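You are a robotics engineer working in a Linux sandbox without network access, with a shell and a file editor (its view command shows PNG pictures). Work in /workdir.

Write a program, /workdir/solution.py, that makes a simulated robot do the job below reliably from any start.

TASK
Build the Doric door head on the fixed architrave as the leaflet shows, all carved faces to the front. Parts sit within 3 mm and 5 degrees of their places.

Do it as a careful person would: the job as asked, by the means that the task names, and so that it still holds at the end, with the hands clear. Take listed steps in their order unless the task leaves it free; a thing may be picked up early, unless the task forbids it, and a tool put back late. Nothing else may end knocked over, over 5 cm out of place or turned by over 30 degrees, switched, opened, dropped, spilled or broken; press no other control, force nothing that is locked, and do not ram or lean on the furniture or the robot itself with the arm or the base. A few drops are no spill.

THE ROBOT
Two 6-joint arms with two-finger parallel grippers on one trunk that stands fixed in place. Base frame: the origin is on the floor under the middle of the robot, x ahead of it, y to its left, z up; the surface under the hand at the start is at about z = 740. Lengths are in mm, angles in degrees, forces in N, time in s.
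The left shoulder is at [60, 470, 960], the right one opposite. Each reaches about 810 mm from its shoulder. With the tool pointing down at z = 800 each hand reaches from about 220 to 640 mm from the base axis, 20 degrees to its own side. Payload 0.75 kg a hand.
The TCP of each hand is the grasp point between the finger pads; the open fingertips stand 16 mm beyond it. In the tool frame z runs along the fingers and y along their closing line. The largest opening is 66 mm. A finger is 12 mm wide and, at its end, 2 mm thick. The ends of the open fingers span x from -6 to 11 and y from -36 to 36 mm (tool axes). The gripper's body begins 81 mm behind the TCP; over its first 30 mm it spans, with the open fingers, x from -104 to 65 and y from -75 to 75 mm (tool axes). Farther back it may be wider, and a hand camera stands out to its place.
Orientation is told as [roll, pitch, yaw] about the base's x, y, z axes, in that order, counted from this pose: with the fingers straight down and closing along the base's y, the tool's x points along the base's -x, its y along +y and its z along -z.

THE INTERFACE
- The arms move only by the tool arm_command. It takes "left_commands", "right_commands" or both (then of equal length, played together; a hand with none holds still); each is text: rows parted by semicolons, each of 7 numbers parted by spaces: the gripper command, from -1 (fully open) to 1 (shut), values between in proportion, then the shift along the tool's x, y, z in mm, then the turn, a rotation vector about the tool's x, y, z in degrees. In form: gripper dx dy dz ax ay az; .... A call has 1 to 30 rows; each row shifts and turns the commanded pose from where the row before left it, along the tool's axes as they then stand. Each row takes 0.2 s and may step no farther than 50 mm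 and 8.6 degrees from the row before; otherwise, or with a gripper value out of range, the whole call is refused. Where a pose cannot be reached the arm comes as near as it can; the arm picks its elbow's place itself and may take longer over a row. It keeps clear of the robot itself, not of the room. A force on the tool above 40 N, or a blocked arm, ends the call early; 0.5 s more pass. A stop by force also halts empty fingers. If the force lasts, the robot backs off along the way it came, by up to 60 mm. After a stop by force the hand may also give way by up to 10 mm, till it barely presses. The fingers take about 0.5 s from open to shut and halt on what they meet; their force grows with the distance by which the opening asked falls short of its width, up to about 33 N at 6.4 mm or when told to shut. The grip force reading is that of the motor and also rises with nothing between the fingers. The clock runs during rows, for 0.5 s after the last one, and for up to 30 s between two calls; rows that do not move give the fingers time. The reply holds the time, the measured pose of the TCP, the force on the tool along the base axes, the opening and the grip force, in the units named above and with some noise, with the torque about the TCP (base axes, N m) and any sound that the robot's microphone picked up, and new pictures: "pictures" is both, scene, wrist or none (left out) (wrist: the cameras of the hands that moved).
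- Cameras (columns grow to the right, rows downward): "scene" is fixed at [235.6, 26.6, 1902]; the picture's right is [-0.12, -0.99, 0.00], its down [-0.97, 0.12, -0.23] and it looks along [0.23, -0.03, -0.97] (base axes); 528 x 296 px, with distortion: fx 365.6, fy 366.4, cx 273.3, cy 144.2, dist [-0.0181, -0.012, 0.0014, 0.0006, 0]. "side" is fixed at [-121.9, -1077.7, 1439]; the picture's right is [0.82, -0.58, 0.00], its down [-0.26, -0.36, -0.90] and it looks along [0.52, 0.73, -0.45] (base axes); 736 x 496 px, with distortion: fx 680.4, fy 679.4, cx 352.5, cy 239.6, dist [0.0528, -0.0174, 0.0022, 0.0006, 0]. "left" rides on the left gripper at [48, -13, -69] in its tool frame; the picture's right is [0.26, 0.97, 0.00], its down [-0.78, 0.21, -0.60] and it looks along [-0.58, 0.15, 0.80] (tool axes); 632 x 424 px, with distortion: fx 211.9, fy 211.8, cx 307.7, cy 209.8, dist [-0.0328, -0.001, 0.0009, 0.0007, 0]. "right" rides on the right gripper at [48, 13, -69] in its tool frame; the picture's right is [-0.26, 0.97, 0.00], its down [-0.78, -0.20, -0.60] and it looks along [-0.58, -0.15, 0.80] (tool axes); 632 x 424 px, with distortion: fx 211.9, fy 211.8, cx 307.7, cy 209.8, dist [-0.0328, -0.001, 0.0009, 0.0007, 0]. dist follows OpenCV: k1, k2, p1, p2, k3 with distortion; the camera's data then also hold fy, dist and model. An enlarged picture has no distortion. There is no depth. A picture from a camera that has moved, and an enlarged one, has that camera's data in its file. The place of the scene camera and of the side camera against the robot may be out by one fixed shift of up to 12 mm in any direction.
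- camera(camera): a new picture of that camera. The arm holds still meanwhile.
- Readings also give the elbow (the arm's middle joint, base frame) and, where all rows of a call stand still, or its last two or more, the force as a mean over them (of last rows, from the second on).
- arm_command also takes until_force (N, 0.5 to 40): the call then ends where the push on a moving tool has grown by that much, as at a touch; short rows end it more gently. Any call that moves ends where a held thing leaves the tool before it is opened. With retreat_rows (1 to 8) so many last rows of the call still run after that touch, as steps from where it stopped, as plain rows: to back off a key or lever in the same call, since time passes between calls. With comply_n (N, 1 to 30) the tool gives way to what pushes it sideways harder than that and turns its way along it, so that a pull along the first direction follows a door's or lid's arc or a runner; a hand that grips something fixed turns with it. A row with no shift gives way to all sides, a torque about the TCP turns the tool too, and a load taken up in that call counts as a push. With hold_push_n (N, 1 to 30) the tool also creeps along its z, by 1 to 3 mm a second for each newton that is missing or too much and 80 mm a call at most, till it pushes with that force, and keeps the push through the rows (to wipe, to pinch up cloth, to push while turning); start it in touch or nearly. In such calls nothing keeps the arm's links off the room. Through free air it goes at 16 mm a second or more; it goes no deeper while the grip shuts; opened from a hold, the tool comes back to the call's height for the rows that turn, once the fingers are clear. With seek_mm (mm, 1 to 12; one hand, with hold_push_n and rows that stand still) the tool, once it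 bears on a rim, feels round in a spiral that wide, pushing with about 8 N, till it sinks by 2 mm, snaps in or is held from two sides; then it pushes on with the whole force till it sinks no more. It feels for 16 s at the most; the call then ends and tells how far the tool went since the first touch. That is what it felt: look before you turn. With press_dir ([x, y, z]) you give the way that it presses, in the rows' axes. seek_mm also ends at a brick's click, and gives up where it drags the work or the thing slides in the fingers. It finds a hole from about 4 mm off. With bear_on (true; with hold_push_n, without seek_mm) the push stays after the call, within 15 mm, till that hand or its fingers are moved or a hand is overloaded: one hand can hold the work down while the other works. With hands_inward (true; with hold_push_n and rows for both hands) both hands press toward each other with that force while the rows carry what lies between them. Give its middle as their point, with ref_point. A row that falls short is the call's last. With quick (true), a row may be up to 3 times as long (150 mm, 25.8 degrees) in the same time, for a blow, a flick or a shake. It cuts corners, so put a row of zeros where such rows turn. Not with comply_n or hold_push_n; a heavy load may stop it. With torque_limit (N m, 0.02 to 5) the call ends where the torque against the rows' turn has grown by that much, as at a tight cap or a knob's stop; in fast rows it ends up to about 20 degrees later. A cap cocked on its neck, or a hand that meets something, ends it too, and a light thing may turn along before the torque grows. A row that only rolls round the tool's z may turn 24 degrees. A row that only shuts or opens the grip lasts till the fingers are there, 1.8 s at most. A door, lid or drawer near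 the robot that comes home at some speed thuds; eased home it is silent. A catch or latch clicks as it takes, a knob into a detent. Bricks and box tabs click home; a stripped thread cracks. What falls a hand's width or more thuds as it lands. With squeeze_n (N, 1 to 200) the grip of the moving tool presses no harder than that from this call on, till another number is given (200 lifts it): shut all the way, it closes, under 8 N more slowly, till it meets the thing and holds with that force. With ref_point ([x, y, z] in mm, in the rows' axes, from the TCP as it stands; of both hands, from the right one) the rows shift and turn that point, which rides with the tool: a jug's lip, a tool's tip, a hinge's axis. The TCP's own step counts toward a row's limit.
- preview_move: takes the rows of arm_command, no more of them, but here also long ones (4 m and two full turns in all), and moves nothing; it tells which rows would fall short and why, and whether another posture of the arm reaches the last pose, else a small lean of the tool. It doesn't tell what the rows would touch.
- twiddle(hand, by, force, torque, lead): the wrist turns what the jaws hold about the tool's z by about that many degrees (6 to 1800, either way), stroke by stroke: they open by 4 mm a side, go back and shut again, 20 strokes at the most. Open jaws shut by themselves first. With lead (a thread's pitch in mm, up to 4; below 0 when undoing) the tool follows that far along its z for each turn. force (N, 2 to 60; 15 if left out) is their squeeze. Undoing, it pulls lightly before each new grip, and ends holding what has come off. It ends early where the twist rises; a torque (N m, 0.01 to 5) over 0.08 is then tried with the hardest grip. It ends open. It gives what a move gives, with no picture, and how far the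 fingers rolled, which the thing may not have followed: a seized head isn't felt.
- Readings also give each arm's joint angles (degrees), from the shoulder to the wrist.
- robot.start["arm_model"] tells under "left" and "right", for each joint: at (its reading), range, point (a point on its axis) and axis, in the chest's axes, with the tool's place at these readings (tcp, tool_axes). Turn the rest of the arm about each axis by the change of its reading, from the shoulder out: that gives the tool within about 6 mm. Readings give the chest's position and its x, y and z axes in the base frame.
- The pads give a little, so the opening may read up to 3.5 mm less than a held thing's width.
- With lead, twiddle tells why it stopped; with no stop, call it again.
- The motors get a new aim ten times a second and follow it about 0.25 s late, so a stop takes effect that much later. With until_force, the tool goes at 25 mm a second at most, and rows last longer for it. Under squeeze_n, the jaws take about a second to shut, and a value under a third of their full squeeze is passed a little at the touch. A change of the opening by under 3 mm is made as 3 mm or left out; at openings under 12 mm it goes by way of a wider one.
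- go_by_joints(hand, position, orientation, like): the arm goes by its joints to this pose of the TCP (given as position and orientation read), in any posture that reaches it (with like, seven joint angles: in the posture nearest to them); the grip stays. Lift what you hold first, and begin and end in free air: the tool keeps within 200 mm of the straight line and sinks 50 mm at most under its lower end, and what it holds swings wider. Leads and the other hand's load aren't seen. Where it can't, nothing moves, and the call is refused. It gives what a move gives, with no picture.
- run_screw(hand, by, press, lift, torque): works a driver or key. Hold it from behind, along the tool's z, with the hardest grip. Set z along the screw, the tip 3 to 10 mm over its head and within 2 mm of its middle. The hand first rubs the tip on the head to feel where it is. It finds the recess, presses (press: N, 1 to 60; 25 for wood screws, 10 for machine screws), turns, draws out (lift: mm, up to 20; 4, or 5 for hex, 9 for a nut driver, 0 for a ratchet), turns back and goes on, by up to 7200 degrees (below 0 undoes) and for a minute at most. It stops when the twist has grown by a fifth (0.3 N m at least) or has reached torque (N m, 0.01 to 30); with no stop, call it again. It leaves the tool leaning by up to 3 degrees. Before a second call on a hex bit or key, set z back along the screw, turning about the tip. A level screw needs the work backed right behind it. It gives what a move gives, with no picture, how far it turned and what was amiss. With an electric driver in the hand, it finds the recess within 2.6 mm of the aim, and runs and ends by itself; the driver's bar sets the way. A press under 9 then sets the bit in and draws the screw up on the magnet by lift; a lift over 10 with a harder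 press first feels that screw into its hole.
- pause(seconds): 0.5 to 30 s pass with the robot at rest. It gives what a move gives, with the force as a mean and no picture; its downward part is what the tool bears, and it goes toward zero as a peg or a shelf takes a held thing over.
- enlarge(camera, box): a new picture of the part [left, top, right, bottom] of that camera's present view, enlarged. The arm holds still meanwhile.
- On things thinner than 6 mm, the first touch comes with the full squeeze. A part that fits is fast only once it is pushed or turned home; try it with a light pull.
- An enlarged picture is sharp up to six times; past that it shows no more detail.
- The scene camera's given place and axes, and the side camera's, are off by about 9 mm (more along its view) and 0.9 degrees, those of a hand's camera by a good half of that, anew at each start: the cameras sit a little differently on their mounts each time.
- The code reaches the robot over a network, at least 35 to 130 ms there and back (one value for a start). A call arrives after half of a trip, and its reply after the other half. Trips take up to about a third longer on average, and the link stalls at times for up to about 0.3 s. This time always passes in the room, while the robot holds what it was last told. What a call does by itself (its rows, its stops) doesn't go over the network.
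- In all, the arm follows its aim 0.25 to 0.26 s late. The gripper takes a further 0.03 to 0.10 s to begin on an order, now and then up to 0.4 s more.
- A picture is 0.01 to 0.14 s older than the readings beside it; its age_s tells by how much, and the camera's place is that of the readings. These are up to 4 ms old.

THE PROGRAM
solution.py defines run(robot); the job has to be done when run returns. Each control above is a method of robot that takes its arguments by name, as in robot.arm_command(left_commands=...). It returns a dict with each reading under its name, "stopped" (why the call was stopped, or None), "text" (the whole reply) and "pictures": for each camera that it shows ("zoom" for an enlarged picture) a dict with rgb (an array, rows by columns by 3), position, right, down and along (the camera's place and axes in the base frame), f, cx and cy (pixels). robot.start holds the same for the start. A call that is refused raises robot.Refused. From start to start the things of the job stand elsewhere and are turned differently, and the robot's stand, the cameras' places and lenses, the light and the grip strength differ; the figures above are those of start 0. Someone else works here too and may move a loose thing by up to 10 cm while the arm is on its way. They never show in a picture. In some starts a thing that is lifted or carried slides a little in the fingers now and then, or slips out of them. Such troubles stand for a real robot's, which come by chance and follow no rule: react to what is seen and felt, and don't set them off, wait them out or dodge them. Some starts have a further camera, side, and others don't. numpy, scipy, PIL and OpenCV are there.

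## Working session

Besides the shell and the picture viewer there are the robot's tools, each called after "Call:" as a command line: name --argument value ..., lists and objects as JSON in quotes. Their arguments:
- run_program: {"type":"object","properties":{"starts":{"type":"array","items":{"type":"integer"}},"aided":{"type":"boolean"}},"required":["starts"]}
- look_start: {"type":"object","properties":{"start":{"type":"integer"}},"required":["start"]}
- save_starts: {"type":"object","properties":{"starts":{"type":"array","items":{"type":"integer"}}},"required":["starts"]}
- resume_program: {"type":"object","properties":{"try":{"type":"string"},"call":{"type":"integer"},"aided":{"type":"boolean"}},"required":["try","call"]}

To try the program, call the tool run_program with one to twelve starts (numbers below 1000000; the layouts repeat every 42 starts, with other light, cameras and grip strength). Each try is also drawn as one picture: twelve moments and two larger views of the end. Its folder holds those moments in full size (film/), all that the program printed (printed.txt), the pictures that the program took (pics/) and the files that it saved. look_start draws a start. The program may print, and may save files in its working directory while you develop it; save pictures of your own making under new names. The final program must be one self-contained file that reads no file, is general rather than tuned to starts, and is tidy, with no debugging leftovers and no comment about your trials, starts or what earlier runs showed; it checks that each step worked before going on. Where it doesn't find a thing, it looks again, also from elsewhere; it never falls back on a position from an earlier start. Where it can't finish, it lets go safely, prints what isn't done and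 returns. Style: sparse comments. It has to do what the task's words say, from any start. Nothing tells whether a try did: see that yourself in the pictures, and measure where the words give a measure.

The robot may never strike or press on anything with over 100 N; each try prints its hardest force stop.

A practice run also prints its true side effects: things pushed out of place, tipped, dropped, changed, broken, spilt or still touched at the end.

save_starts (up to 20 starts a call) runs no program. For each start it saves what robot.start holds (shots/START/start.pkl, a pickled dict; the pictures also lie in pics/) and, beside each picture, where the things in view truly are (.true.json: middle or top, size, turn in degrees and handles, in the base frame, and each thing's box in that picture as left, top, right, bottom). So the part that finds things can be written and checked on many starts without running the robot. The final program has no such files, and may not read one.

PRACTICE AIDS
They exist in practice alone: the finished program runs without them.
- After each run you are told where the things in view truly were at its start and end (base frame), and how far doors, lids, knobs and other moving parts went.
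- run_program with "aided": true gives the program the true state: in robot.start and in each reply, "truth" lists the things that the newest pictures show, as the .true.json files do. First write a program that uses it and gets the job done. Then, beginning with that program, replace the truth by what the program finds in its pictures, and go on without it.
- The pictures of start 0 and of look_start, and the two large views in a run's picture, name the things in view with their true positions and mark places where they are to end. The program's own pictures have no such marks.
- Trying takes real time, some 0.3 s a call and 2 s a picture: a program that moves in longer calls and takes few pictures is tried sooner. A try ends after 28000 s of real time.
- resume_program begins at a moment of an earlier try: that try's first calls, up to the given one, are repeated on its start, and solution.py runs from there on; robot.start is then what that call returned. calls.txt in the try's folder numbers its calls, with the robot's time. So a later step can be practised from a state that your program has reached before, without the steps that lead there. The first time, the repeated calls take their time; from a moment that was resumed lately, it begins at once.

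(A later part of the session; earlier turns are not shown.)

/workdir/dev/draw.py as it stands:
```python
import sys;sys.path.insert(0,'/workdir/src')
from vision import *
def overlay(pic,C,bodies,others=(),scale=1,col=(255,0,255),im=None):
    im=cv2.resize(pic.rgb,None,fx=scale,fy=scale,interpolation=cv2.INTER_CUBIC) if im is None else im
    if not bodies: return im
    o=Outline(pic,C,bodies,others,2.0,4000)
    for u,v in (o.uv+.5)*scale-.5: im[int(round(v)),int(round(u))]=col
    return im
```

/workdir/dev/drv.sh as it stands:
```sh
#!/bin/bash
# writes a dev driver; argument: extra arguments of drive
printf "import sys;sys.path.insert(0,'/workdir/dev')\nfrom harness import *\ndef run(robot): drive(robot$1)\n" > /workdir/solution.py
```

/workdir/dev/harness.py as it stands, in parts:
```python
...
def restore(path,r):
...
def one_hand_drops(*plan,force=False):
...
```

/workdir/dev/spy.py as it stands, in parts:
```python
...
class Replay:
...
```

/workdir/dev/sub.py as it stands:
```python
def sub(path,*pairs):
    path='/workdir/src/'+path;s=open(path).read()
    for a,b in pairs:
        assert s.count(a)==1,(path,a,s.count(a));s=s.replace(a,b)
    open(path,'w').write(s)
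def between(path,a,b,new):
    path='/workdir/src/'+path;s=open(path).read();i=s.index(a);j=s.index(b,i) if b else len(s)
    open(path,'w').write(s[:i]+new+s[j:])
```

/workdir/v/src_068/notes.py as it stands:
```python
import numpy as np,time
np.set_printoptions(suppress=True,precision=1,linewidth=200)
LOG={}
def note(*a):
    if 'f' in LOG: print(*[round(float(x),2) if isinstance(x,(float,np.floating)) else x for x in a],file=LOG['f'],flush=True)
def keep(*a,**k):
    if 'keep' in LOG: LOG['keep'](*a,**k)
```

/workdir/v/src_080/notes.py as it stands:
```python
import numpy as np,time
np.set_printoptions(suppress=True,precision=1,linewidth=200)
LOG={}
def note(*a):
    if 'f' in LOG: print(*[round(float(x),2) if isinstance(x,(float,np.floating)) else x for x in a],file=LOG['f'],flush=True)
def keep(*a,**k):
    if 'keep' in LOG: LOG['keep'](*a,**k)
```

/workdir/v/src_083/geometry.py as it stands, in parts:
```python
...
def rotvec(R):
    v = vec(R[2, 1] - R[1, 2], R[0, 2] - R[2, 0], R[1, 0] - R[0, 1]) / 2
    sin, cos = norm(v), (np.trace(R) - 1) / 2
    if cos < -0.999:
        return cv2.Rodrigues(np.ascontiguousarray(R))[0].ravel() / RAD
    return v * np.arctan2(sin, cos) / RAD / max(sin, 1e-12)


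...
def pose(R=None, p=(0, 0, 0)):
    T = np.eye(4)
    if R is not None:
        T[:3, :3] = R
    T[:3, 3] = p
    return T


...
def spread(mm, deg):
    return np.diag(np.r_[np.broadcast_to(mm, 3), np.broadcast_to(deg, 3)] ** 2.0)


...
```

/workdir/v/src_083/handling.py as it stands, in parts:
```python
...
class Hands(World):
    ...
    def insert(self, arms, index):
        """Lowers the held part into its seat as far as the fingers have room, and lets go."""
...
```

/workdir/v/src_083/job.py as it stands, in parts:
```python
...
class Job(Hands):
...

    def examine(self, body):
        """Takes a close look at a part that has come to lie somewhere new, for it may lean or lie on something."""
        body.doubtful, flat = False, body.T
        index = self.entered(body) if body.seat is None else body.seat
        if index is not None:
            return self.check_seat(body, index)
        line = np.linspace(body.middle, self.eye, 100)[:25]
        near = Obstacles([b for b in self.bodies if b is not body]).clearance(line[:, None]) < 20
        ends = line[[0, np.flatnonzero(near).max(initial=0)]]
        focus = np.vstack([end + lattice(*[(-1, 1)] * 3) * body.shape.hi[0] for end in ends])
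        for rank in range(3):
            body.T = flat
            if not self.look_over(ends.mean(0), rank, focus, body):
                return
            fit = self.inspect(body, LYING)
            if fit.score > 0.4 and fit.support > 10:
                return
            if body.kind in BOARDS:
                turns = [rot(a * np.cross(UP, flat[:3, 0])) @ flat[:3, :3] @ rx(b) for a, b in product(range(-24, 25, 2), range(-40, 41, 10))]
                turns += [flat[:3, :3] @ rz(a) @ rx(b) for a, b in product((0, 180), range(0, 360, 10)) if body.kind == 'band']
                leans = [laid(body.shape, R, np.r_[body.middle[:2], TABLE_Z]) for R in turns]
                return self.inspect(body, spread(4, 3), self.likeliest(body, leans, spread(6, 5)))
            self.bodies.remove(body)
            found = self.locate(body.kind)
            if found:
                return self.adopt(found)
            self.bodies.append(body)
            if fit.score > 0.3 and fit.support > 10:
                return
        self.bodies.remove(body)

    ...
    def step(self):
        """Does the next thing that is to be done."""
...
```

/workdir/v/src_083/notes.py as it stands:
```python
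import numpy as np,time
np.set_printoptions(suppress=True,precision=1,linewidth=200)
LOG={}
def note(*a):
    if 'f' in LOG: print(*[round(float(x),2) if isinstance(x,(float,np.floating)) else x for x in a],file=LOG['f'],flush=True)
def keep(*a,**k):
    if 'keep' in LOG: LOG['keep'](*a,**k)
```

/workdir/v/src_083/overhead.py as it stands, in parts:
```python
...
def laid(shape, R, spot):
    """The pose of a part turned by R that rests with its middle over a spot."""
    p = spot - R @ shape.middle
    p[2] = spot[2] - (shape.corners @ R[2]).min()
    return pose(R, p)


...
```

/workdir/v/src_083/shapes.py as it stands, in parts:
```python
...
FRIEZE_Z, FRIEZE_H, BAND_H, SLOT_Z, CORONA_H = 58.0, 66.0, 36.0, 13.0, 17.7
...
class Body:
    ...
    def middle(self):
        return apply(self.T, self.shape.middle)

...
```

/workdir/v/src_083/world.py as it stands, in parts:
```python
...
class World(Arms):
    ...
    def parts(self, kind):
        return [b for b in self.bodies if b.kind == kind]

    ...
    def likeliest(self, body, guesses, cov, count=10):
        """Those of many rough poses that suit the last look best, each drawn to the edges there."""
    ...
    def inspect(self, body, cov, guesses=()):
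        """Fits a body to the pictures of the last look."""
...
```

```bash
cd /workdir; python - <<'E'
import sys;sys.path.insert(0,'dev')
from sub import *
sub('job.py',("            if fit.score > 0.4 and fit.support > 10:\n                return\n            if body.kind in BOARDS:","            if fit.score > (0.55 if body.kind in BOARDS else 0.4) and fit.support > 10:\n                return\n            if body.kind in BOARDS:"))
E
cat > /tmp/ex.py <<'E'
import sys;sys.path.insert(0,'/workdir/dev')
from harness import *
r=Replay('/workdir/runs/084_start118/calls.pkl');r.n=110
notes.LOG['f']=sys.stdout
J=restore('/workdir/runs/084_start118/state595.pkl',r)
b=J.parts('band')[0];print(b.middle,rotvec(b.T[:3,:3]))
t=time.time();J.step();print(b.middle,rotvec(b.T[:3,:3]),b.T[2,:3],b.perched,time.time()-t)
E
python /tmp/ex.py; grep -n "perched" src/*.py | head -20
for f in runs/081_*/log.txt runs/08[2-4]*/log.txt; do grep -A5 "found \(band\|corona\|crown\)" $f | grep -A3 "^SAVED" | grep -E "refit (band|corona|crown)" | cut -c1-100; done | sort | uniq | head -50
```

```text
[391.7  22.2 762.5] [ 126.  -128.5    0. ]
  look l blur 1.04 score 0.43 693 [ 0.1  0.2 -0.5  0.   0.  -0. ] []
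  refit band 0.44 363 [  3.6 -13.1   0.1  -0.2   0.1   2. ]
  refit band 0.73 355 [-3.  12.6  4.6 -3.4 -0.9 -2.1]
[392.3  21.7 767.1] [ 124.5 -127.2    4.9] [ 0.1 -0.  -1. ] False 1.6290717124938965
src/handling.py:107:        flat = np.abs(body.T[2, :3]).max() > 0.999 and not body.perched
src/job.py:61:        loose = [b for b in self.loose(kind) if b.perched] or self.loose(kind)
src/job.py:393:            if body.perched and body.kind != kind and (self.move_off(body, []) or self.shove(body)):
src/planning.py:107:        if taking and not beneath and (body.T[2, 2] < 0.9 or body.perched):
src/shapes.py:178:    def perched(self):
src/world.py:122:            if b.perched or b.kind not in COUNTS:
src/world.py:124:        for b in [b for kind in TINTS if kind in COUNTS for b in self.parts(kind) if not b.perched]:
  refit band 0.02 334 [ 3.7 -5.2  0.  -0.  -0.  -6.2]
  refit band 0.02 352 [ 6.4 -5.4  0.  -0.  -0.  -5. ]
  refit band 0.32 442 [-2.7  2.8 -0.   0.   0.   0. ]
  refit band 0.44 363 [  3.6 -13.1   0.1  -0.2   0.1   2. ]
  refit band 0.56 669 [-0.2  0.  -0.   0.  -0.2 -0. ]
  refit band 0.57 698 [-0.2  0.2  0.1 -0.  -0.2 -0. ]
  refit band 0.58 700 [ 0.1 -0.   0.  -0.1 -0.2  0. ]
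  refit band 0.59 677 [-0.4  0.3  0.1 -0.  -0.1 -0. ]
  refit band 0.6 696 [-0.3  0.3  0.2  0.  -0.1  0. ]
  refit band 0.61 454 [ 0.3 -0.3 -0.2  0.  -0.1  0.1]
  refit band 0.62 548 [-0.1 -0.5  0.  -0.  -0.5  0. ]
  refit band 0.63 405 [ 0.3 -0.4 -0.1 -0.1 -0.2 -0. ]
  refit band 0.63 629 [-0.3 -0.2  0.1 -0.1 -0.1  0.1]
  refit band 0.63 671 [ 0.1 -0.3 -0.2  0.  -0.1  0.2]
  refit band 0.65 661 [ 0.2 -0.5 -0.1  0.  -0.2  0.2]
  refit band 0.66 629 [ 0.3  0.6  0.1 -0.3 -0.5  0. ]
  refit band 0.68 670 [ 0.2 -0.3 -0.1  0.1 -0.2  0.1]
  refit band 0.7 471 [ 0.2  0.  -0.1 -0.  -0.2  0.1]
  refit band 0.77 193 [ 0.3 -0.4 -0.   0.  -0.   0. ]
  refit corona 0.51 426 [-0.1 -0.1  0.2 -0.1 -0.1 -0.1]
  refit corona 0.55 454 [ 0.2 -0.2  0.  -0.1 -0.   0. ]
  refit corona 0.6 424 [ 0.6  0.1  0.2 -0.  -0.1 -0.1]
  refit corona 0.61 403 [ 0.3  0.2  0.2 -0.  -0.1 -0. ]
  refit corona 0.69 422 [-0.1  0.3  0.1  0.  -0.1  0.2]
```

```bash
cd /workdir; cat >> /tmp/ex.py <<'E'
pics,C=J.sight
a=pics[0].rgb[...,::-1];o=overlay(pics[0],C,[b])[...,::-1]
s=cv2.imread('/workdir/runs/084_start118/survey110.jpg');print(s.shape)
s=s[450:800,400:1000];s=cv2.resize(s,(1264,int(350*1264/600)))
cv2.imwrite('/workdir/v/x.png',np.vstack([np.hstack([a,cv2.resize(o,(632,424))]),s]))
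E
python /tmp/ex.py; sed -n 170,215p src/shapes.py; grep -n "def band" -A16 src/shapes.py
```

```text
[391.7  22.2 762.5] [ 126.  -128.5    0. ]
  look l blur 1.04 score 0.43 693 [ 0.1  0.2 -0.5  0.   0.  -0. ] []
  refit band 0.44 363 [  3.6 -13.1   0.1  -0.2   0.1   2. ]
  refit band 0.73 355 [-3.  12.6  4.6 -3.4 -0.9 -2.1]
[392.3  21.7 767.1] [ 124.5 -127.2    4.9] [ 0.1 -0.  -1. ] False 1.6573565006256104
(900, 1400, 3)
        self.kind, self.T, self.shape = kind, T, shape or SHAPES[kind]
        self.seat, self.facing, self.doubtful = None, 0.0, False

    @property
    def middle(self):
        return apply(self.T, self.shape.middle)

    @property
    def perched(self):
        return apply(self.T, self.shape.corners)[:, 2].min() > TABLE_Z + 10

    @property
    def lie(self):
        return max(RESTS, key=lambda R: R[2] @ self.T[2, :3])

    def moved(self, T):
        return Body(self.kind, T, self.shape)


def cast(bodies, origin, rays):
    reach, stuff = np.full(len(rays), 5000.0), np.full(len(rays), UNKNOWN)
    down = rays[:, 2] < -0.05
    t = (TABLE_Z - origin[2]) / rays[down, 2]
    x, y, _ = (origin + rays[down] * t[:, None]).T
    reach[down] = t + 40
    stuff[down] = np.where((x > 200) & (x < 950) & (np.abs(y) < 570), TABLE, UNKNOWN)
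    for b in bodies:
        R = b.T[:3, :3]
        b.shape.cast((origin - b.T[:3, 3]) @ R, rays @ R, reach, stuff)
    return reach, stuff


def finger(s):
    blade = [(x, s * y, z) for x in (-5, 11) for y, z in ((-1, 18), (4, 18))]
    waist = [(x, s * y, -31) for x in (-26, 22) for y in (2, 20)]
    root = [(x, s * y, z) for x in (-30, 31) for y in (4, 29) for z in (-40, -56)]
    slide = box(-20, 22, min(4 * s, 29 * s), max(4 * s, 29 * s), -75, -50)
    return Shape((ROBOT, [blade + waist, waist + root, slide]), edges=False)


FINGERS = {s: finger(s) for s in (-1, 1)}


def fingers(tool, opening):
    return [Body('finger', tool @ at(y=s * opening / 2), shape) for s, shape in FINGERS.items()]
Body.__getstate__ = lambda b: {k: v for k, v in b.__dict__.items() if k != 'shape'}  #D
134:def band():
135-    pieces = [box(-204.8, 204.8, -11, 21, 0, BAND_H), box(-204.8, 204.8, -21, -11, 0, SLOT_Z)]
136-    for a, b in zip((None,) + SLOTS, SLOTS + (None,)):
137-        left = [(-204.8, -11), (-204.8, -21)] if a is None else [(a + 9.05, -11), (a + 5.9, -21)]
138-        right = [(204.8, -21), (204.8, -11)] if b is None else [(b - 5.9, -21), (b - 9.05, -11)]
139-        pieces.append(prism(left + right, SLOT_Z, BAND_H))
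140-    return Shape((CREAM, pieces), (TAN, pins(150, 3, BAND_H)))
141-
142-
143-def dentil():
144-    tail = prism([(-5.15, -1.5), (5.15, -1.5), (8.55, 9.8), (-8.55, 9.8)], 0, 23, 1.2, 1.2)
145-    return Shape((WALNUT, [box(-14.1, 14.1, -17.9, 0, 0, 23, 0.8, 0.8), tail]))
146-
147-
148-def corona():
149-    return Shape((CREAM, [block(-212.8, 212.8, -29, 29, 0, CORONA_H)]), (TAN, pins(120, -4, CORONA_H)))
150-
```

View /workdir/v/x.png

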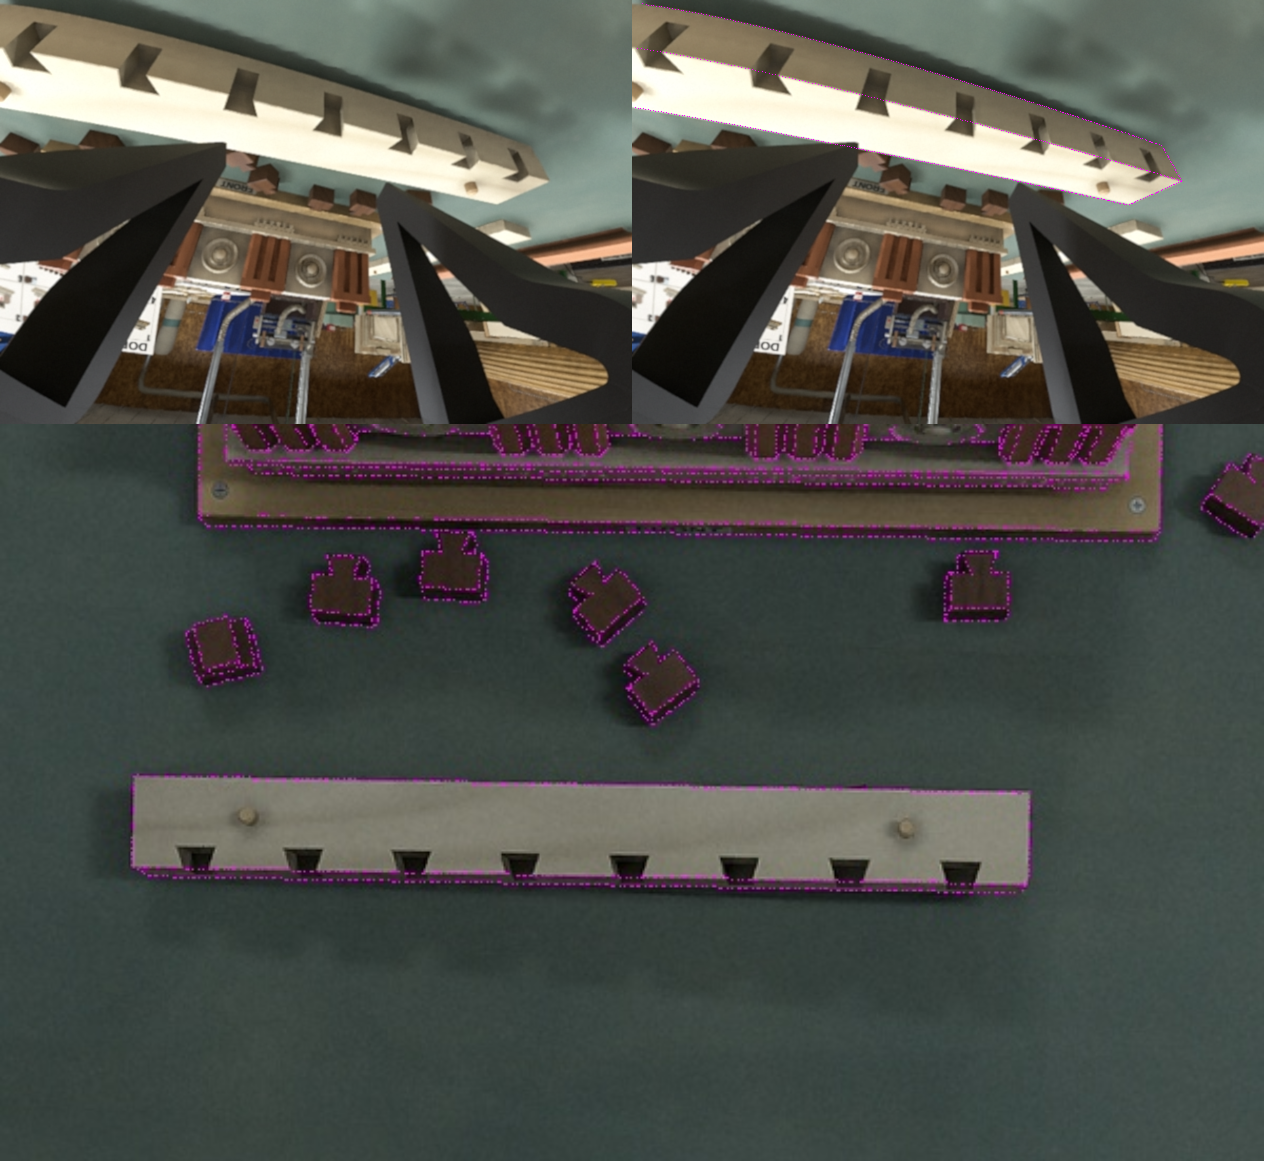

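```bash
cd /workdir; grep -n "support" src/vision.py; python - <<'E'
import sys;sys.path.insert(0,'dev')
from sub import *
sub('job.py',("""                turns = [rot(a * np.cross(UP, flat[:3, 0])) @ flat[:3, :3] @ rx(b) for a, b in product(range(-24, 25, 2), range(-40, 41, 10))]
                turns += [flat[:3, :3] @ rz(a) @ rx(b) for a, b in product((0, 180), range(0, 360, 10)) if body.kind == 'band']
                leans = [laid(body.shape, R, np.r_[body.middle[:2], TABLE_Z]) for R in turns]
                return self.inspect(body, spread(4, 3), self.likeliest(body, leans, spread(6, 5)))
""","""                return self.find_lean(body, flat[:3, :3])
"""),
("""    def examine(self, body):
""","""    def find_lean(self, board, flat):
        \"\"\"Fits a board that doesn't lie flat to the last look; only its slots tell which way up the band is.\"\"\"
        turns = [rot(a * np.cross(UP, flat[:, 0])) @ flat @ rx(b) for a, b in product(range(-24, 25, 2), range(-40, 41, 10))]
        turns += [flat @ rz(a) @ rx(b) for a, b in product((0, 180), range(0, 360, 10)) if board.kind == 'band']
        leans = [laid(board.shape, R, np.r_[board.middle[:2], TABLE_Z]) for R in turns]
        self.inspect(board, spread(4, 3), self.likeliest(board, leans, spread(6, 5)))
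        if board.kind == 'band':
            flips = [pose(rz(a) @ rx(b), BAND_H / 2 * UP) @ at(z=-BAND_H / 2) for a, b in product((0, 180), range(0, 360, 90))]
            self.inspect(board, spread(4, 3), board.T @ flips[1:])

    def examine(self, body):
"""))
E
sed -i 's/^t=time.time();J.step()/import world\n_F=world.Fit\nclass F(_F):\n    def __init__(s,*a,**k):\n        super().__init__(*a,**k)\n        if len(s.bodies)==1 and len(a)==7: print("   fit",s.score.round(2),round(s.support,1),s.bodies[0].T[2,:3],s.bodies[0].T[:3,0])\nworld.Fit=F\nt=time.time();J.step()/' /tmp/ex.py; python /tmp/ex.py
```

```text
157:        self.score, self.support = hits.sum() / max(count.sum(), 1), hits.sum() - 0.2 * count.sum()
[391.7  22.2 762.5] [ 126.  -128.5    0. ]
  look l blur 1.04 score 0.43 693 [ 0.1  0.2 -0.5  0.   0.  -0. ] []
   fit 0.44 88.8 [ 0.  0. -1.] [ 0. -1.  0.]
  refit band 0.44 363 [  3.6 -13.1   0.1  -0.2   0.1   2. ]
   fit 0.72 185.8 [ 0.1 -0.  -1. ] [-0.  -1.   0.1]
   fit 0.73 186.3 [ 0.1 -0.  -1. ] [-0.  -1.   0.1]
   fit 0.73 188.4 [ 0.1 -0.  -1. ] [-0.  -1.   0.1]
   fit 0.73 188.4 [ 0.1 -0.  -1. ] [-0.  -1.   0.1]
  refit band 0.73 355 [-3.  12.6  4.6 -3.4 -0.9 -2.1]
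   fit 0.75 195.4 [ 0.1 -0.  -1. ] [-0.  -1.   0.1]
   fit 0.42 102.6 [ 0.1 -1.  -0.1] [-0.  -1.   0.1]
   fit 0.71 317.8 [0.1 0.  1. ] [-0.  -1.   0.1]
   fit 0.42 98.7 [0.1 1.  0.1] [-0.  -1.   0.1]
   fit 0.53 155.4 [-0.1  0.  -1. ] [ 0.   1.  -0.1]
   fit 0.3 62.2 [-0.1 -1.   0.1] [ 0.   1.  -0.1]
   fit 0.57 164.6 [-0.1 -0.   1. ] [ 0.   1.  -0.1]
   fit 0.59 133.7 [-0.1  1.  -0.1] [ 0.   1.  -0.1]
  refit band 0.71 624 [ -0.8   1.7   9.8   4.4 179.3 -12. ]
[391.5  23.4 776.9] [ -2.3  -4.  -91.5] [0.1 0.  1. ] False 1.973973035812378
(900, 1400, 3)
```

```bash
cd /workdir; python - <<'E'
import sys;sys.path.insert(0,'dev')
from sub import *
between('job.py',"    def find_lean(","    def examine(",'''    def find_lie(self, board, flat):
        """Fits a board to the last look though it may lean; only its slots tell which way up the band is."""
        if not flat:
            R = board.T[:3, :3]
            turns = [rot(a * np.cross(UP, R[:, 0])) @ R @ rx(b) for a, b in product(range(-24, 25, 2), range(-40, 41, 10))]
            turns += [R @ rz(a) @ rx(b) for a, b in product((0, 180), range(0, 360, 10)) if board.kind == 'band']
            leans = [laid(board.shape, turn, np.r_[board.middle[:2], TABLE_Z]) for turn in turns]
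            self.inspect(board, spread(4, 3), self.likeliest(board, leans, spread(6, 5)))
        if board.kind == 'band':
            flips = [pose(rz(a) @ rx(b), BAND_H / 2 * UP) @ at(z=-BAND_H / 2) for a, b in product((0, 180), range(0, 360, 90))]
            self.inspect(board, spread(4, 3), board.T @ flips[1:])

''')
sub('job.py',("""            if fit.score > (0.55 if body.kind in BOARDS else 0.4) and fit.support > 10:
                return
            if body.kind in BOARDS:
                return self.find_lean(body, flat[:3, :3])
""","""            if body.kind in BOARDS:
                flat_enough = fit.score > 0.5 and fit.support > 10
                body.T = body.T if flat_enough else flat
                return self.find_lie(body, flat_enough)
            if fit.score > 0.4 and fit.support > 10:
                return
"""))
E
grep -n "def find_lie" -B2 -A45 src/job.py; python /tmp/ex.py; grep -E "DROPPED|SETBACK|PUT band" runs/081_start118/log.txt | cut -c1-150 | head -30
```

```text
325-            self.check_seat(body, index)
326-
327:    def find_lie(self, board, flat):
328-        """Fits a board to the last look though it may lean; only its slots tell which way up the band is."""
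329-        if not flat:
330-            R = board.T[:3, :3]
331-            turns = [rot(a * np.cross(UP, R[:, 0])) @ R @ rx(b) for a, b in product(range(-24, 25, 2), range(-40, 41, 10))]
332-            turns += [R @ rz(a) @ rx(b) for a, b in product((0, 180), range(0, 360, 10)) if board.kind == 'band']
333-            leans = [laid(board.shape, turn, np.r_[board.middle[:2], TABLE_Z]) for turn in turns]
334-            self.inspect(board, spread(4, 3), self.likeliest(board, leans, spread(6, 5)))
335-        if board.kind == 'band':
336-            flips = [pose(rz(a) @ rx(b), BAND_H / 2 * UP) @ at(z=-BAND_H / 2) for a, b in product((0, 180), range(0, 360, 90))]
337-            self.inspect(board, spread(4, 3), board.T @ flips[1:])
338-
339-    def examine(self, body):
340-        """Takes a close look at a part that has come to lie somewhere new, for it may lean or lie on something."""
341-        body.doubtful, flat = False, body.T
342-        index = self.entered(body) if body.seat is None else body.seat
343-        if index is not None:
344-            return self.check_seat(body, index)
345-        line = np.linspace(body.middle, self.eye, 100)[:25]
346-        near = Obstacles([b for b in self.bodies if b is not body]).clearance(line[:, None]) < 20
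347-        ends = line[[0, np.flatnonzero(near).max(initial=0)]]
348-        focus = np.vstack([end + lattice(*[(-1, 1)] * 3) * body.shape.hi[0] for end in ends])
349-        for rank in range(3):
350-            body.T = flat
351-            if not self.look_over(ends.mean(0), rank, focus, body):
352-                return
353-            fit = self.inspect(body, LYING)
354-            if body.kind in BOARDS:
355-                flat_enough = fit.score > 0.5 and fit.support > 10
356-                body.T = body.T if flat_enough else flat
357-                return self.find_lie(body, flat_enough)
358-            if fit.score > 0.4 and fit.support > 10:
359-                return
360-            self.bodies.remove(body)
361-            found = self.locate(body.kind)
362-            if found:
363-                return self.adopt(found)
364-            self.bodies.append(body)
365-            if fit.score > 0.3 and fit.support > 10:
366-                return
367-        self.bodies.remove(body)
368-
369-    def search(self, kind):
370-        """Looks for a missing part with the hands' cameras: along the work first, then over the table."""
371-        top = max(apply(b.T, b.shape.corners)[:, 2].max() for b in self.bodies if b is self.frame or b.seat is not None)
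372-        spots = [apply(self.frame.T, vec(x, y, z)) for y, z in ((0, top - TABLE_Z), (-50, 20)) for x in (-120, 120)]
[391.7  22.2 762.5] [ 126.  -128.5    0. ]
  look l blur 1.04 score 0.43 693 [ 0.1  0.2 -0.5  0.   0.  -0. ] []
   fit 0.44 88.8 [ 0.  0. -1.] [ 0. -1.  0.]
  refit band 0.44 363 [  3.6 -13.1   0.1  -0.2   0.1   2. ]
   fit 0.75 193.7 [ 0.1 -0.  -1. ] [-0.  -1.   0.1]
   fit 0.75 194.3 [ 0.1 -0.  -1. ] [-0.  -1.   0.1]
   fit 0.75 193.9 [ 0.1 -0.  -1. ] [-0.  -1.   0.1]
   fit 0.71 317.7 [0.1 0.  1. ] [-0.  -1.   0.1]
  refit band 0.71 624 [ -0.2   1.2  14.4   4.1 178.7  -6.3]
   fit 0.71 317.0 [0.1 0.  1. ] [-0.  -1.   0.1]
   fit 0.42 97.4 [0.1 1.  0.1] [-0.  -1.   0.1]
   fit 0.75 194.2 [ 0.1 -0.  -1. ] [-0.  -1.   0.1]
   fit 0.42 103.7 [ 0.1 -1.  -0.1] [-0.  -1.   0.1]
   fit 0.57 164.8 [-0.1 -0.   1. ] [ 0.   1.  -0.1]
   fit 0.59 132.2 [-0.1  1.  -0.1] [ 0.   1.  -0.1]
   fit 0.53 155.9 [-0.1  0.  -1. ] [ 0.   1.  -0.1]
   fit 0.35 98.6 [-0.1 -1.  -0.1] [ 0.   1.  -0.1]
  refit band 0.71 624 [ 0. -0. -0. -0. -0.  0.]
[391.5  23.4 776.9] [ -2.3  -4.  -91.5] [0.1 0.  1. ] False 2.157407760620117
(900, 1400, 3)
SETBACK 127 the triglyph is not where it was
PUT band [360.  -22.8 740. ] [  0.   0. -91.]
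DROPPED band [425.6  62.  924.8] 67 108
SETBACK 346 test drop
DROPPED band [408.4  60.8 902.9] 6 24
SETBACK 414 test drop
PUT band [375.   67.2 740. ] [  0.   0. -91.]
DROPPED band [374.   75.3 808.8] 9 13
SETBACK 421 test drop
DROPPED band [471.3  27.3 930.4] 9 18
SETBACK 454 test drop
PUT band [390.  -67.8 740. ] [  0.   0. -91.]
DROPPED band [457.3 -45.6 918. ] 7 24
SETBACK 498 test drop
SETBACK 501 there is no place for the band
SETBACK 503 there is no place for the band
SETBACK 505 there is no place for the band
PUT band [300.  147.5 944.8] [ 69.3  69.3 -69.3]
SETBACK 535 in row 19 (left hand): the arm was blocked (forearm on something outside); the commanded pose is now the measu
SETBACK 560 there is no way for the right hand
SETBACK 574 there is no way for the right hand
PUT band [330.  -22.8 740. ] [  0.   0. -91.]
DROPPED band [ 218.6  108.6 1068.3] 31 104
SETBACK 600 test drop
SETBACK 621 no grasp is found for the band
SETBACK 640 no grasp is found for the band
```

```bash
cd /workdir; python - <<'E'
import sys;sys.path.insert(0,'dev')
from sub import *
sub('job.py',("""                flat_enough = fit.score > 0.5 and fit.support > 10
                body.T = body.T if flat_enough else flat
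                return self.find_lie(body, flat_enough)
""","""                return self.find_lie(body, flat=fit.score > 0.5 and fit.support > 10)
"""))
E
python /tmp/ex.py | tail -3; sed -n '/SETBACK 498/,/SETBACK 505/p' runs/081_start118/log.txt | cut -c1-160 | head -20; bash dev/drv.sh ",'081_start118/state485.pkl',limit=7,before=one_hand_drops((0.36,0)),until=lambda J:J.undone()['band']==0"
```

```text
  refit band 0.71 624 [ -0.8   1.8   9.8   4.4 179.3 -12. ]
[391.5  23.4 776.9] [ -2.3  -4.  -91.5] [0.1 0.  1. ] False 2.0289578437805176
(900, 1400, 3)
SETBACK 498 test drop
  look l blur 0.98 score 0.42 649 [ 0.3 -0.4 -0.  -0.  -0.   0. ] []
   # 501
  refit band 0.23 90 [ 0.4  3.1 -9.3  3.5 -0.4  0.1]
  refit band 0.4 107 [ -3.2  17.2 -86.8  27.1  -1.2  -1.2]
SETBACK 501 there is no place for the band
  look l blur 0.62 score 0.43 674 [ 0.  -0.2 -0.1  0.   0.   0. ] ['d14']
   # 503
  refit band 0.26 128 [ 2.3  2.9 -2.9  1.3 -0.5  0.5]
  refit band 0.44 118 [  2.5   6.5 -11.2   4.3  -0.6   0.5]
SETBACK 503 there is no place for the band
  look l blur 0.61 score 0.41 527 [ 0.  -0.  -0.1  0.   0.   0. ] ['d6']
   # 505
  refit band 0.28 129 [ -2.5   8.6 -11.4   4.2  -0.   -1. ]
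  refit band 0.42 135 [  0.1  12.1 -16.7   6.4   0.1   0. ]
SETBACK 505 there is no place for the band
```

Call:
resume_program --try "081_start118" --call 485

```text
start 118: the program ran to its end; ended at 898 s after 84 calls; force stops 0; side effects: none; picture: runs/085_start118/film.png
truly, at the start (base frame, mm): grooved triglyph middle [334.0, -245.0, 779.0], turned -62.0 degrees; grooved triglyph middle [330.0, -358.0, 779.0], turned -73.0 degrees; grooved triglyph middle [472.0, -293.0, 779.0], turned -65.0 degrees; grooved triglyph middle [457.0, -423.0, 779.0], turned -61.0 degrees; rosette panel middle [626.0, -313.0, 773.0], turned -95.0 degrees; rosette panel middle [612.0, -443.0, 773.0], turned -91.0 degrees; rosette panel middle [693.0, -397.0, 773.0], turned -103.0 degrees; slotted dentil band middle [570.0, 260.0, 762.0], turned 0.0 degrees; dovetailed dentil middle [483.0, 193.0, 751.0], turned -101.0 degrees; dovetailed dentil middle [510.0, 85.0, 751.0], turned -93.0 degrees; dovetailed dentil middle [498.0, 136.0, 751.0], turned -94.0 degrees; dovetailed dentil middle [495.0, 15.0, 751.0], turned -48.0 degrees; dovetailed dentil middle [436.0, -19.0, 751.0], turned -75.0 degrees; dovetailed dentil middle [505.0, -161.0, 751.0], turned -88.0 degrees; dovetailed dentil middle [428.0, -145.0, 751.0], turned -77.0 degrees; dovetailed dentil middle [551.0, -286.0, 751.0], turned -121.0 degrees
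truly, at the end (base frame, mm): grooved triglyph middle [570.0, -191.0, 837.0], turned -90.0 degrees; grooved triglyph middle [570.0, 37.0, 837.0], turned -90.0 degrees; grooved triglyph middle [570.0, 151.0, 837.0], turned -90.0 degrees; grooved triglyph middle [570.0, -77.0, 837.0], turned -90.0 degrees; rosette panel middle [570.0, -134.0, 831.0], turned -90.0 degrees; rosette panel middle [571.0, -20.0, 831.0], turned -90.0 degrees; rosette panel middle [570.0, 95.0, 831.0], turned -90.0 degrees; slotted dentil band middle [569.0, -19.0, 886.0], turned -90.0 degrees; dovetailed dentil middle [468.0, 193.0, 754.0], turned -75.0 degrees; dovetailed dentil middle [510.0, 85.0, 751.0], turned -93.0 degrees; dovetailed dentil middle [498.0, 136.0, 751.0], turned -94.0 degrees; dovetailed dentil middle [495.0, 15.0, 751.0], turned -48.0 degrees; dovetailed dentil middle [458.0, -11.0, 751.0], turned -51.0 degrees; dovetailed dentil middle [505.0, -161.0, 751.0], turned -88.0 degrees; dovetailed dentil middle [428.0, -146.0, 751.0], turned -76.0 degrees; dovetailed dentil middle [551.0, -286.0, 751.0], turned -121.0 degrees
Setback: test drop
```

```bash
cd /workdir; sed -n '/DROPPED/,$p' runs/085_start118/log.txt | grep -vE "stays|still|^   #" | cut -c1-170 | head -40
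```

```text
DROPPED band [453.5 -45.4 919.9] 7 20 left
SETBACK 498 test drop
  look r blur 0.88 score 0.45 425 [-0.  -0.   0.1 -0.  -0.   0. ] ['t23']
  refit band 0.22 215 [ 0.6 -1.  -6.  -1.6  1.  -0.3]
  refit band 0.58 142 [  1.1 -15.  -75.9 -23.5   0.6  -0.5]
PUT band [390.  -67.8 740. ] [  0.   0. -91.]
  look r blur 0.96 score 0.57 94 [-0.3  0.  -0.1 -0.   0.   0.1] []
  refit band 0.46 135 [ 1.8 -0.4 -2.1 -0.8  0.1 -0.5]
  look r blur 0.73 score 0.45 256 [-0.   0.   0.1 -0.  -0.   0. ] []
  refit band 0.58 215 [-1.5 -0.6 -0.1 -0.1  0.2  0.4]
SAVED 526 t 851.3 real 36.14 cpu 5.92
PLAN band [3.9 3.5] [1.5 1.4]
PICK band [389.9 -68.7 762.4] [('l', np.int64(6), np.float64(42.0), array([-184.8,    0. ,   26. ]), array([-0. , -0.7, -0.7])), ('r', np.int64(193), np.float64(42.0), ar
  look l blur 0.93 score 0.45 363 [-0.3  0.1  0.2  0.   0.  -0. ] []
  refit band 0.65 217 [-0.7  0.5  0.2  0.2  0.3  0. ]
  look r blur 0.95 score 0.45 257 [-0.2  0.  -0.1 -0.  -0.   0.1] []
  refit band 0.59 223 [ 0.2  0.   0.1  0.  -0.1  0.1]
   settle l [ 0.1  0.8  0.   0.4  0.2 -0.1] 0.31
   settle r [ 1.1  0.5 -1.7  0.  -0.3 -0. ] 0.83
  gaps [41.6, 41.6]
  look l blur 0.76 score 0.49 304 [-0.3 -0.  -0.   0.   0.  -0.1] []
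  refit band 0.59 158 [ 0.6 -2.2  1.2 -0.1 -0.1  0.2]
  look r blur 0.75 score 0.55 123 [-0.1 -0.  -0.1 -0.   0.   0. ] []
  refit band 0.57 158 [ 1.7  0.6  1.8  0.3 -0.6 -0.5]
  look l blur 1.12 score 0.47 824 [ 0.1 -0.2  0.8  0.  -0.1 -0.1] []
  refit band 0.56 158 [-0.5 -0.9  2.1 -0.7 -0.1 -0.1]
  refit band 0.63 392 [-0.1  0.  -0.4  0.1  0.1 -0. ]
  look r blur 1.07 score 0.54 509 [ 0.3 -0.1  0.6 -0.  -0.1  0. ] []
  refit band 0.55 159 [ 0.5  1.5 -0.2  0.   0.1 -0.2]
  refit band 0.56 390 [-0.2  0.  -0.4 -0.2  0.2  0. ]
INSERT band 0 0
   settle l [ 1.3  0.6 -1.4 -0.1 -0.2 -0.2] 1.26
   settle r [ 0.1  0.1 -0.1  0.  -0.3 -0. ] 0.26
   settle l [ 1.3  0.6  2.7 -0.2 -0.2 -0. ] 1.34
   settle r [ 0.7 -0.   0.5  0.  -0.3 -0.1] 0.68
   settle l [ 1.4  0.4  3.6 -0.6 -0.1  0. ] 1.44
   settle r [ 0.8 -0.1  0.8  0.  -0.3 -0.1] 0.77
  look l blur 0.51 score 0.46 883 [ 0.1 -0.1 -0.2  0.  -0.  -0. ] []
  refit band 0.57 162 [ 0.9 -1.2  3.2 -1.   0.1  0.3]
  refit band 0.61 402 [-0.5 -0.  -0.2  0.1  0.1 -0.2]
```

```bash
cd /workdir; cat >> dev/harness.py <<'E'
def no_place(*plan):
    "practice only: after the drop no regular place is on offer"
    def before(J):
        one_hand_drops(*plan)(J);cls=type(J);aside=cls.set_aside;stands,stages=cls.stands,cls.stages
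        def my(self,arms):
            cls.stands=cls.stages=lambda *a:iter(())
            try: return aside(self,arms)
            finally: cls.stands,cls.stages=stands,stages
        cls.set_aside=my
    return before
E
bash dev/drv.sh ",'081_start118/state485.pkl',limit=7,before=no_place((0.42,1)),until=lambda J:J.undone()['band']==0"
```

```text
(no output)
```

Call:
resume_program --try "081_start118" --call 485

```text
start 118: the program ran to its end; ended at 1278 s after 262 calls; force stops 0; side effects: none; picture: runs/086_start118/film.png
truly, at the start (base frame, mm): grooved triglyph middle [334.0, -245.0, 779.0], turned -62.0 degrees; grooved triglyph middle [330.0, -358.0, 779.0], turned -73.0 degrees; grooved triglyph middle [472.0, -293.0, 779.0], turned -65.0 degrees; grooved triglyph middle [457.0, -423.0, 779.0], turned -61.0 degrees; rosette panel middle [626.0, -313.0, 773.0], turned -95.0 degrees; rosette panel middle [612.0, -443.0, 773.0], turned -91.0 degrees; rosette panel middle [693.0, -397.0, 773.0], turned -103.0 degrees; slotted dentil band middle [570.0, 260.0, 762.0], turned 0.0 degrees; dovetailed dentil middle [483.0, 193.0, 751.0], turned -101.0 degrees; dovetailed dentil middle [510.0, 85.0, 751.0], turned -93.0 degrees; dovetailed dentil middle [498.0, 136.0, 751.0], turned -94.0 degrees; dovetailed dentil middle [495.0, 15.0, 751.0], turned -48.0 degrees; dovetailed dentil middle [436.0, -19.0, 751.0], turned -75.0 degrees; dovetailed dentil middle [505.0, -161.0, 751.0], turned -88.0 degrees; dovetailed dentil middle [428.0, -145.0, 751.0], turned -77.0 degrees; dovetailed dentil middle [551.0, -286.0, 751.0], turned -121.0 degrees
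truly, at the end (base frame, mm): grooved triglyph middle [570.0, -191.0, 837.0], turned -90.0 degrees; grooved triglyph middle [570.0, 37.0, 837.0], turned -90.0 degrees; grooved triglyph middle [570.0, 151.0, 837.0], turned -90.0 degrees; grooved triglyph middle [570.0, -77.0, 837.0], turned -91.0 degrees; rosette panel middle [570.0, -135.0, 831.0], turned -90.0 degrees; rosette panel middle [571.0, -20.0, 831.0], turned -90.0 degrees; rosette panel middle [570.0, 95.0, 831.0], turned -90.0 degrees; slotted dentil band middle [422.0, -1.0, 781.0], turned -90.0 degrees; dovetailed dentil middle [468.0, 193.0, 754.0], turned -75.0 degrees; dovetailed dentil middle [510.0, 85.0, 751.0], turned -93.0 degrees; dovetailed dentil middle [498.0, 136.0, 751.0], turned -94.0 degrees; dovetailed dentil middle [495.0, 15.0, 751.0], turned -48.0 degrees; dovetailed dentil middle [460.0, -11.0, 751.0], turned -51.0 degrees; dovetailed dentil middle [505.0, -161.0, 751.0], turned -88.0 degrees; dovetailed dentil middle [402.0, -140.0, 751.0], turned -93.0 degrees; dovetailed dentil middle [551.0, -286.0, 751.0], turned -121.0 degrees
Setback: test drop
Setback: the dentil was missed
Setback: the dentil is not where it was
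Setback: a part has been moved
Setback: the dentil is not where it was
Setback: a part has been moved
```

```bash
cd /workdir; sed -n '/DROPPED/,$p' runs/086_start118/log.txt | grep -vE "stays|still|^   #" | cut -c1-170 | head -120
```

```text
DROPPED band [468.3 -41.5 924.6] 8 21 right
SETBACK 500 test drop
  look l blur 0.93 score 0.41 517 [ 0.1 -0.3  0.2 -0.1 -0.   0. ] []
  refit band 0.17 206 [ 1.9  0.3 -2.6  0.9 -1.2  0.5]
  refit band 0.49 113 [ -0.9  16.2 -75.6  24.   -0.8  -0.5]
ANYHOW band [467.2 -24.1 847.1] [ 0.   0.2 -1. ] [-40.   0.   0.] 153
  found band 0.28 [430.2  -2.8 762.5] [-126.7  127.9    0. ]
  found dentil 0.22 [468.  -11.3 751.5] [  0.    0.  -52.2]
SAVED 527 t 858.1 real 34.25 cpu 8.36
  look r blur 1.09 score 0.39 573 [ 0.3 -0.  -0.2  0.   0.  -0. ] []
  refit band 0.12 358 [ 2.1  6.9  0.   0.   0.  -1.2]
  refit band 0.69 343 [  2.8   1.1   9.7  -4.3 -13.6  -0.4]
  refit band 0.66 600 [ -2.2   0.2   8.8   4.4 179.5 -12.6]
SAVED 529 t 868.6 real 38.0 cpu 10.47
  look r blur 0.7 score 0.56 2225 [-0.1  0.   0.4  0.   0.   0. ] []
  refit dentil 0.19 12 [ 2.3 -0.4  0.  -0.  -0.   2. ]
  refit dentil 0.24 80 [  -2.9    1.4    1.6  -64.7   39.7 -109.4]
  refit dentil 0.27 81 [ 0.   0.4 -0.1  1.9  0.1  0.6]
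  locate dentil [140.  58.] 0.17 0.27 [ 386.8 -102.2  797.6] [-8.7 -2.   4.5]
  refit dentil 0.35 48 [  4.1   3.    7.3  11.2  64.4 -63.5]
  refit dentil 0.33 49 [-0.   0.1  0.1 -0.1 -0.1 -0. ]
  locate dentil [108.  50.] 0.33 0.33 [ 401.  -123.4  775.6] [-6.3  2.1 -7.5]
  look r blur 1.02 score 0.55 2390 [ 0.1 -0.1 -0.  -0.   0.  -0. ] []
  refit dentil 0.0 8 [-0. -0. -0.  0. -0.  0.]
  refit dentil 0.28 40 [  7.8  -4.6  -1.  -67.4 -20.4  60.4]
  refit dentil 0.3 36 [ 0.1 -0.2  0.  -0.1 -0.6 -0.4]
  locate dentil [198. 108.] 0.32 0.3 [ 399.4 -110.7  785. ] [-0.5  8.7 -4.9]
  look r blur 1.05 score 0.59 1675 [ 0.3  0.  -0.2 -0.  -0.   0. ] []
  refit dentil 0.39 35 [-0.1 -0.4  0.   0.  -0.   0.2]
  refit dentil 0.46 263 [ 0.4  0.2 -0.1 -0.  -0.   0.3]
SAVED 538 t 887.5 real 47.75 cpu 19.52
  look l blur 1.07 score 0.49 978 [ 0.   0.   0.1  0.1 -0.  -0.1] []
  look r blur 1.03 score 0.5 852 [ 0.3 -0.   0.1 -0.  -0.   0. ] []
  look l blur 1.02 score 0.5 1014 [-0.1 -0.1 -0.2  0.   0.  -0.1] []
  look r blur 0.98 score 0.49 752 [-0.  -0.1 -0.1 -0.   0.  -0. ] []
  look r blur 0.83 score 0.49 611 [-0.1 -0.1 -0.3 -0.1  0.1  0. ] []
  refit dentil 0.41 37 [  3.8  -0.6   3.5  60.   15.4 -71.1]
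  locate dentil [360. 224.] 0.73 0.41 [ 389.3 -139.8  770.1] [-5.1  8.5  0.9]
SAVED 553 t 934.8 real 68.7 cpu 23.36
PICK dentil [ 389.3 -139.8  770.1] [('r', np.int64(554), np.float64(23.0), array([ 0. , -7. , 11.5]), array([ 0.4,  0.1, -0.9]))]
  look r blur 0.74 score 0.54 425 [ 0.1 -0.   0.  -0.  -0.   0. ] []
  refit dentil 0.34 74 [ 0.   2.  -1.1 -6.8 -4.2  1.1]
   settle r [ 0.3 -1.7 -0.4 -0.4  0.2 -0.1] 1.13
   settle r [ 0.  -0.7  0.   0.2  0.2 -0. ] 0.48
   settle r [ 0.2  0.5 -0.5  0.1 -0.1  0.2] 0.33
  gaps [27.1]
SETBACK 561 the dentil was missed
  found dentil 0.22 [468.1 -11.3 751.5] [  0.   -0.  -52.3]
SAVED 577 t 957.0 real 81.85 cpu 27.23
  look r blur 1.07 score 0.56 2227 [-0.2 -0.1  0.1 -0.   0.  -0. ] []
  refit dentil 0.0 3 [-0. -0. -0.  0.  0. -0.]
  refit dentil 0.26 80 [  4.9  -1.3   7.9 168.9  10.4  52.2]
  refit dentil 0.25 80 [-0.  -0.1  0.2 -1.4 -0.2 -0.4]
  locate dentil [136.  66.] 0.21 0.25 [ 395.  -109.3  796.4] [ 6.3 -6.2  4.7]
  refit dentil 0.36 53 [  6.    0.1   4.2 159.4  22.2  64. ]
  refit dentil 0.34 50 [ 0.1 -0.   0.1 -1.1 -0.3  0.3]
  locate dentil [102.  64.] 0.36 0.34 [ 402.8 -125.1  773.2] [ 6.5 -4.7  5.9]
  look r blur 1.01 score 0.55 2386 [-0.  0.  0.  0.  0.  0.] []
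  refit dentil 0.05 14 [ 6.1  1.7  0.   0.   0.  -0.1]
  refit dentil 0.43 32 [ 11.9  -3.4  -0.2 -49.1   3.   52.3]
  refit dentil 0.43 33 [-0.2 -0.   0.   0.3  0.3 -1. ]
  locate dentil [198. 110.] 0.3 0.43 [ 399.6 -107.2  791.9] [ 3.3  7.3 -5.9]
  look r blur 1.04 score 0.57 1662 [ 0. -0. -0. -0.  0. -0.] []
  refit dentil 0.42 35 [-0.1 -0.7 -0.  -0.  -0.  -0.1]
  refit dentil 0.46 267 [ 0.5  0.5 -0.1  0.  -0.   0.8]
SAVED 586 t 980.6 real 92.24 cpu 35.98
  look l blur 1.06 score 0.52 972 [-0.1  0.   0.2  0.1 -0.  -0. ] []
  look r blur 1.02 score 0.47 855 [ 0.2 -0.1  0.2 -0.  -0.   0. ] []
  look l blur 1.02 score 0.49 996 [-0.  -0.1 -0.   0.   0.  -0.1] []
  look r blur 0.97 score 0.48 747 [ 0.1  0.1  0.   0.   0.  -0. ] []
  look r blur 0.83 score 0.48 597 [-0.1 -0.1 -0.3 -0.1  0.1  0. ] []
  refit dentil 0.41 37 [  4.2   1.7   1.7 -53.1  19.4  58.9]
  locate dentil [364. 226.] 0.69 0.41 [ 388.2 -140.2  771.3] [-5.2  8.5  0.8]
SAVED 601 t 1027.6 real 112.45 cpu 39.65
PICK dentil [ 388.2 -140.2  771.3] [('r', np.int64(700), np.float64(23.0), array([ 0. , -3. , 11.5]), array([ 0.5,  0.1, -0.9]))]
  look r blur 0.99 score 0.58 519 [-0.3  0.4 -0.1  0.1  0.   0.1] []
  refit dentil 0.19 51 [2.6 0.7 0.3 0.5 1.4 1.3]
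SETBACK 605 the dentil is not where it was
  found dentil 0.21 [468.2 -11.2 751.5] [  0.   -0.  -52.4]
SAVED 621 t 1048.6 real 124.83 cpu 43.32
  look r blur 1.06 score 0.55 2231 [-0.1  0.   0.1  0.  -0.  -0. ] []
  refit dentil 0.22 7 [-2.  -1.5 -0.   0.   0.  -1.9]
  refit dentil 0.21 26 [ 2.   1.   0.  -0.  -0.   3.1]
  refit dentil 0.27 92 [  6.8  -1.9   0.6 -11.1  37.9  70.6]
  refit dentil 0.27 89 [ 0.1 -0.5 -0.4 -0.7  0.1 -0.7]
  locate dentil [136.  62.] 0.18 0.27 [ 397.2 -108.5  791.9] [-3.7  8.  -4.8]
  look r blur 1.0 score 0.55 2372 [-0.  -0.   0.1  0.   0.   0. ] []
  refit dentil 0.04 13 [ 4.6  3.5  0.  -0.  -0.   0.9]
  refit dentil 0.25 43 [ -3.9   7.8  12.9 -76.7 -42.8  57.6]
  refit dentil 0.27 43 [ 0.3  0.3 -0.2 -0.7  0.3  1. ]
  locate dentil [200. 110.] 0.3 0.27 [384.7 -94.6 805.1] [-3.8  7.4 -5.5]
  look r blur 0.99 score 0.55 2254 [ 0.1  0.  -0.1  0.  -0.  -0. ] []
  refit dentil 0.33 41 [ 0.6 -1.  -0.   0.   0.   0.7]
  refit dentil 0.46 187 [-0.3  0.7 -0.   0.   0.  -0.1]
SAVED 630 t 1070.4 real 134.81 cpu 49.59
  look l blur 1.06 score 0.48 970 [-0.1  0.   0.3  0.  -0.  -0. ] []
  look r blur 1.02 score 0.47 865 [ 0.2 -0.1  0.2 -0.1 -0.   0. ] []
  look l blur 1.02 score 0.49 997 [ 0.  -0.1 -0.1  0.   0.  -0.1] []
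  look r blur 0.97 score 0.49 732 [ 0.1 -0.  -0.1  0.   0.  -0. ] []
  look r blur 0.82 score 0.48 607 [-0.2 -0.2 -0.4 -0.1  0.1  0. ] []
  refit dentil 0.48 33 [ -3.1   1.3   5.7 -89.  -68.4   0.1]
  locate dentil [362. 226.] 0.69 0.48 [ 381.9 -140.3  773.6] [ 7.4 -6.6 -1.3]
SAVED 645 t 1116.8 real 155.1 cpu 53.39
MOVED dentil [ 381.9 -140.3  773.6] [0.5 0.5 0.5]
SETBACK 646 a part has been moved
  found dentil 0.2 [468.1 -11.2 751.5] [  0.   -0.  -52.4]
SAVED 662 t 1128.2 real 163.39 cpu 55.77
  look r blur 1.06 score 0.53 2368 [-0.2  0.   0.  -0.  -0.   0. ] ['d1']
  refit dentil 0.2 6 [-0.5 -0.3 -0.  -0.   0.  -0.2]
  refit dentil 0.26 63 [ 2.1 -2.9  0.3 76.   1.2 10.8]
  refit dentil 0.22 71 [-0.4  1.2  1.2  2.6  1.1 -0.3]
  locate dentil [134.  66.] 0.22 0.22 [ 394.7 -110.7  794. ] [ 6.3 -6.5  4.3]
  look r blur 1.01 score 0.54 2390 [ 0.  -0.  -0.1  0.   0.  -0. ] ['d1']
  refit dentil 0.05 13 [ 6.2  1.6  0.   0.   0.  -0. ]
  refit dentil 0.24 43 [   8.9   -6.3   -4.1 -144.1    2.   -49.8]
  refit dentil 0.28 44 [ 0.3  0.2  0.4  0.5 -2.4 -0.3]
  locate dentil [204. 110.] 0.31 0.28 [ 393.9 -113.2  789.3] [9.2 2.8 2.9]
  look r blur 1.03 score 0.59 1679 [ 0.2 -0.1  0.1  0.  -0.  -0. ] []
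  refit dentil 0.41 35 [ 0.1 -0.6  0.  -0.  -0.  -0.1]
  refit dentil 0.48 268 [ 0.3  0.4 -0.1  0.  -0.   0.8]
```

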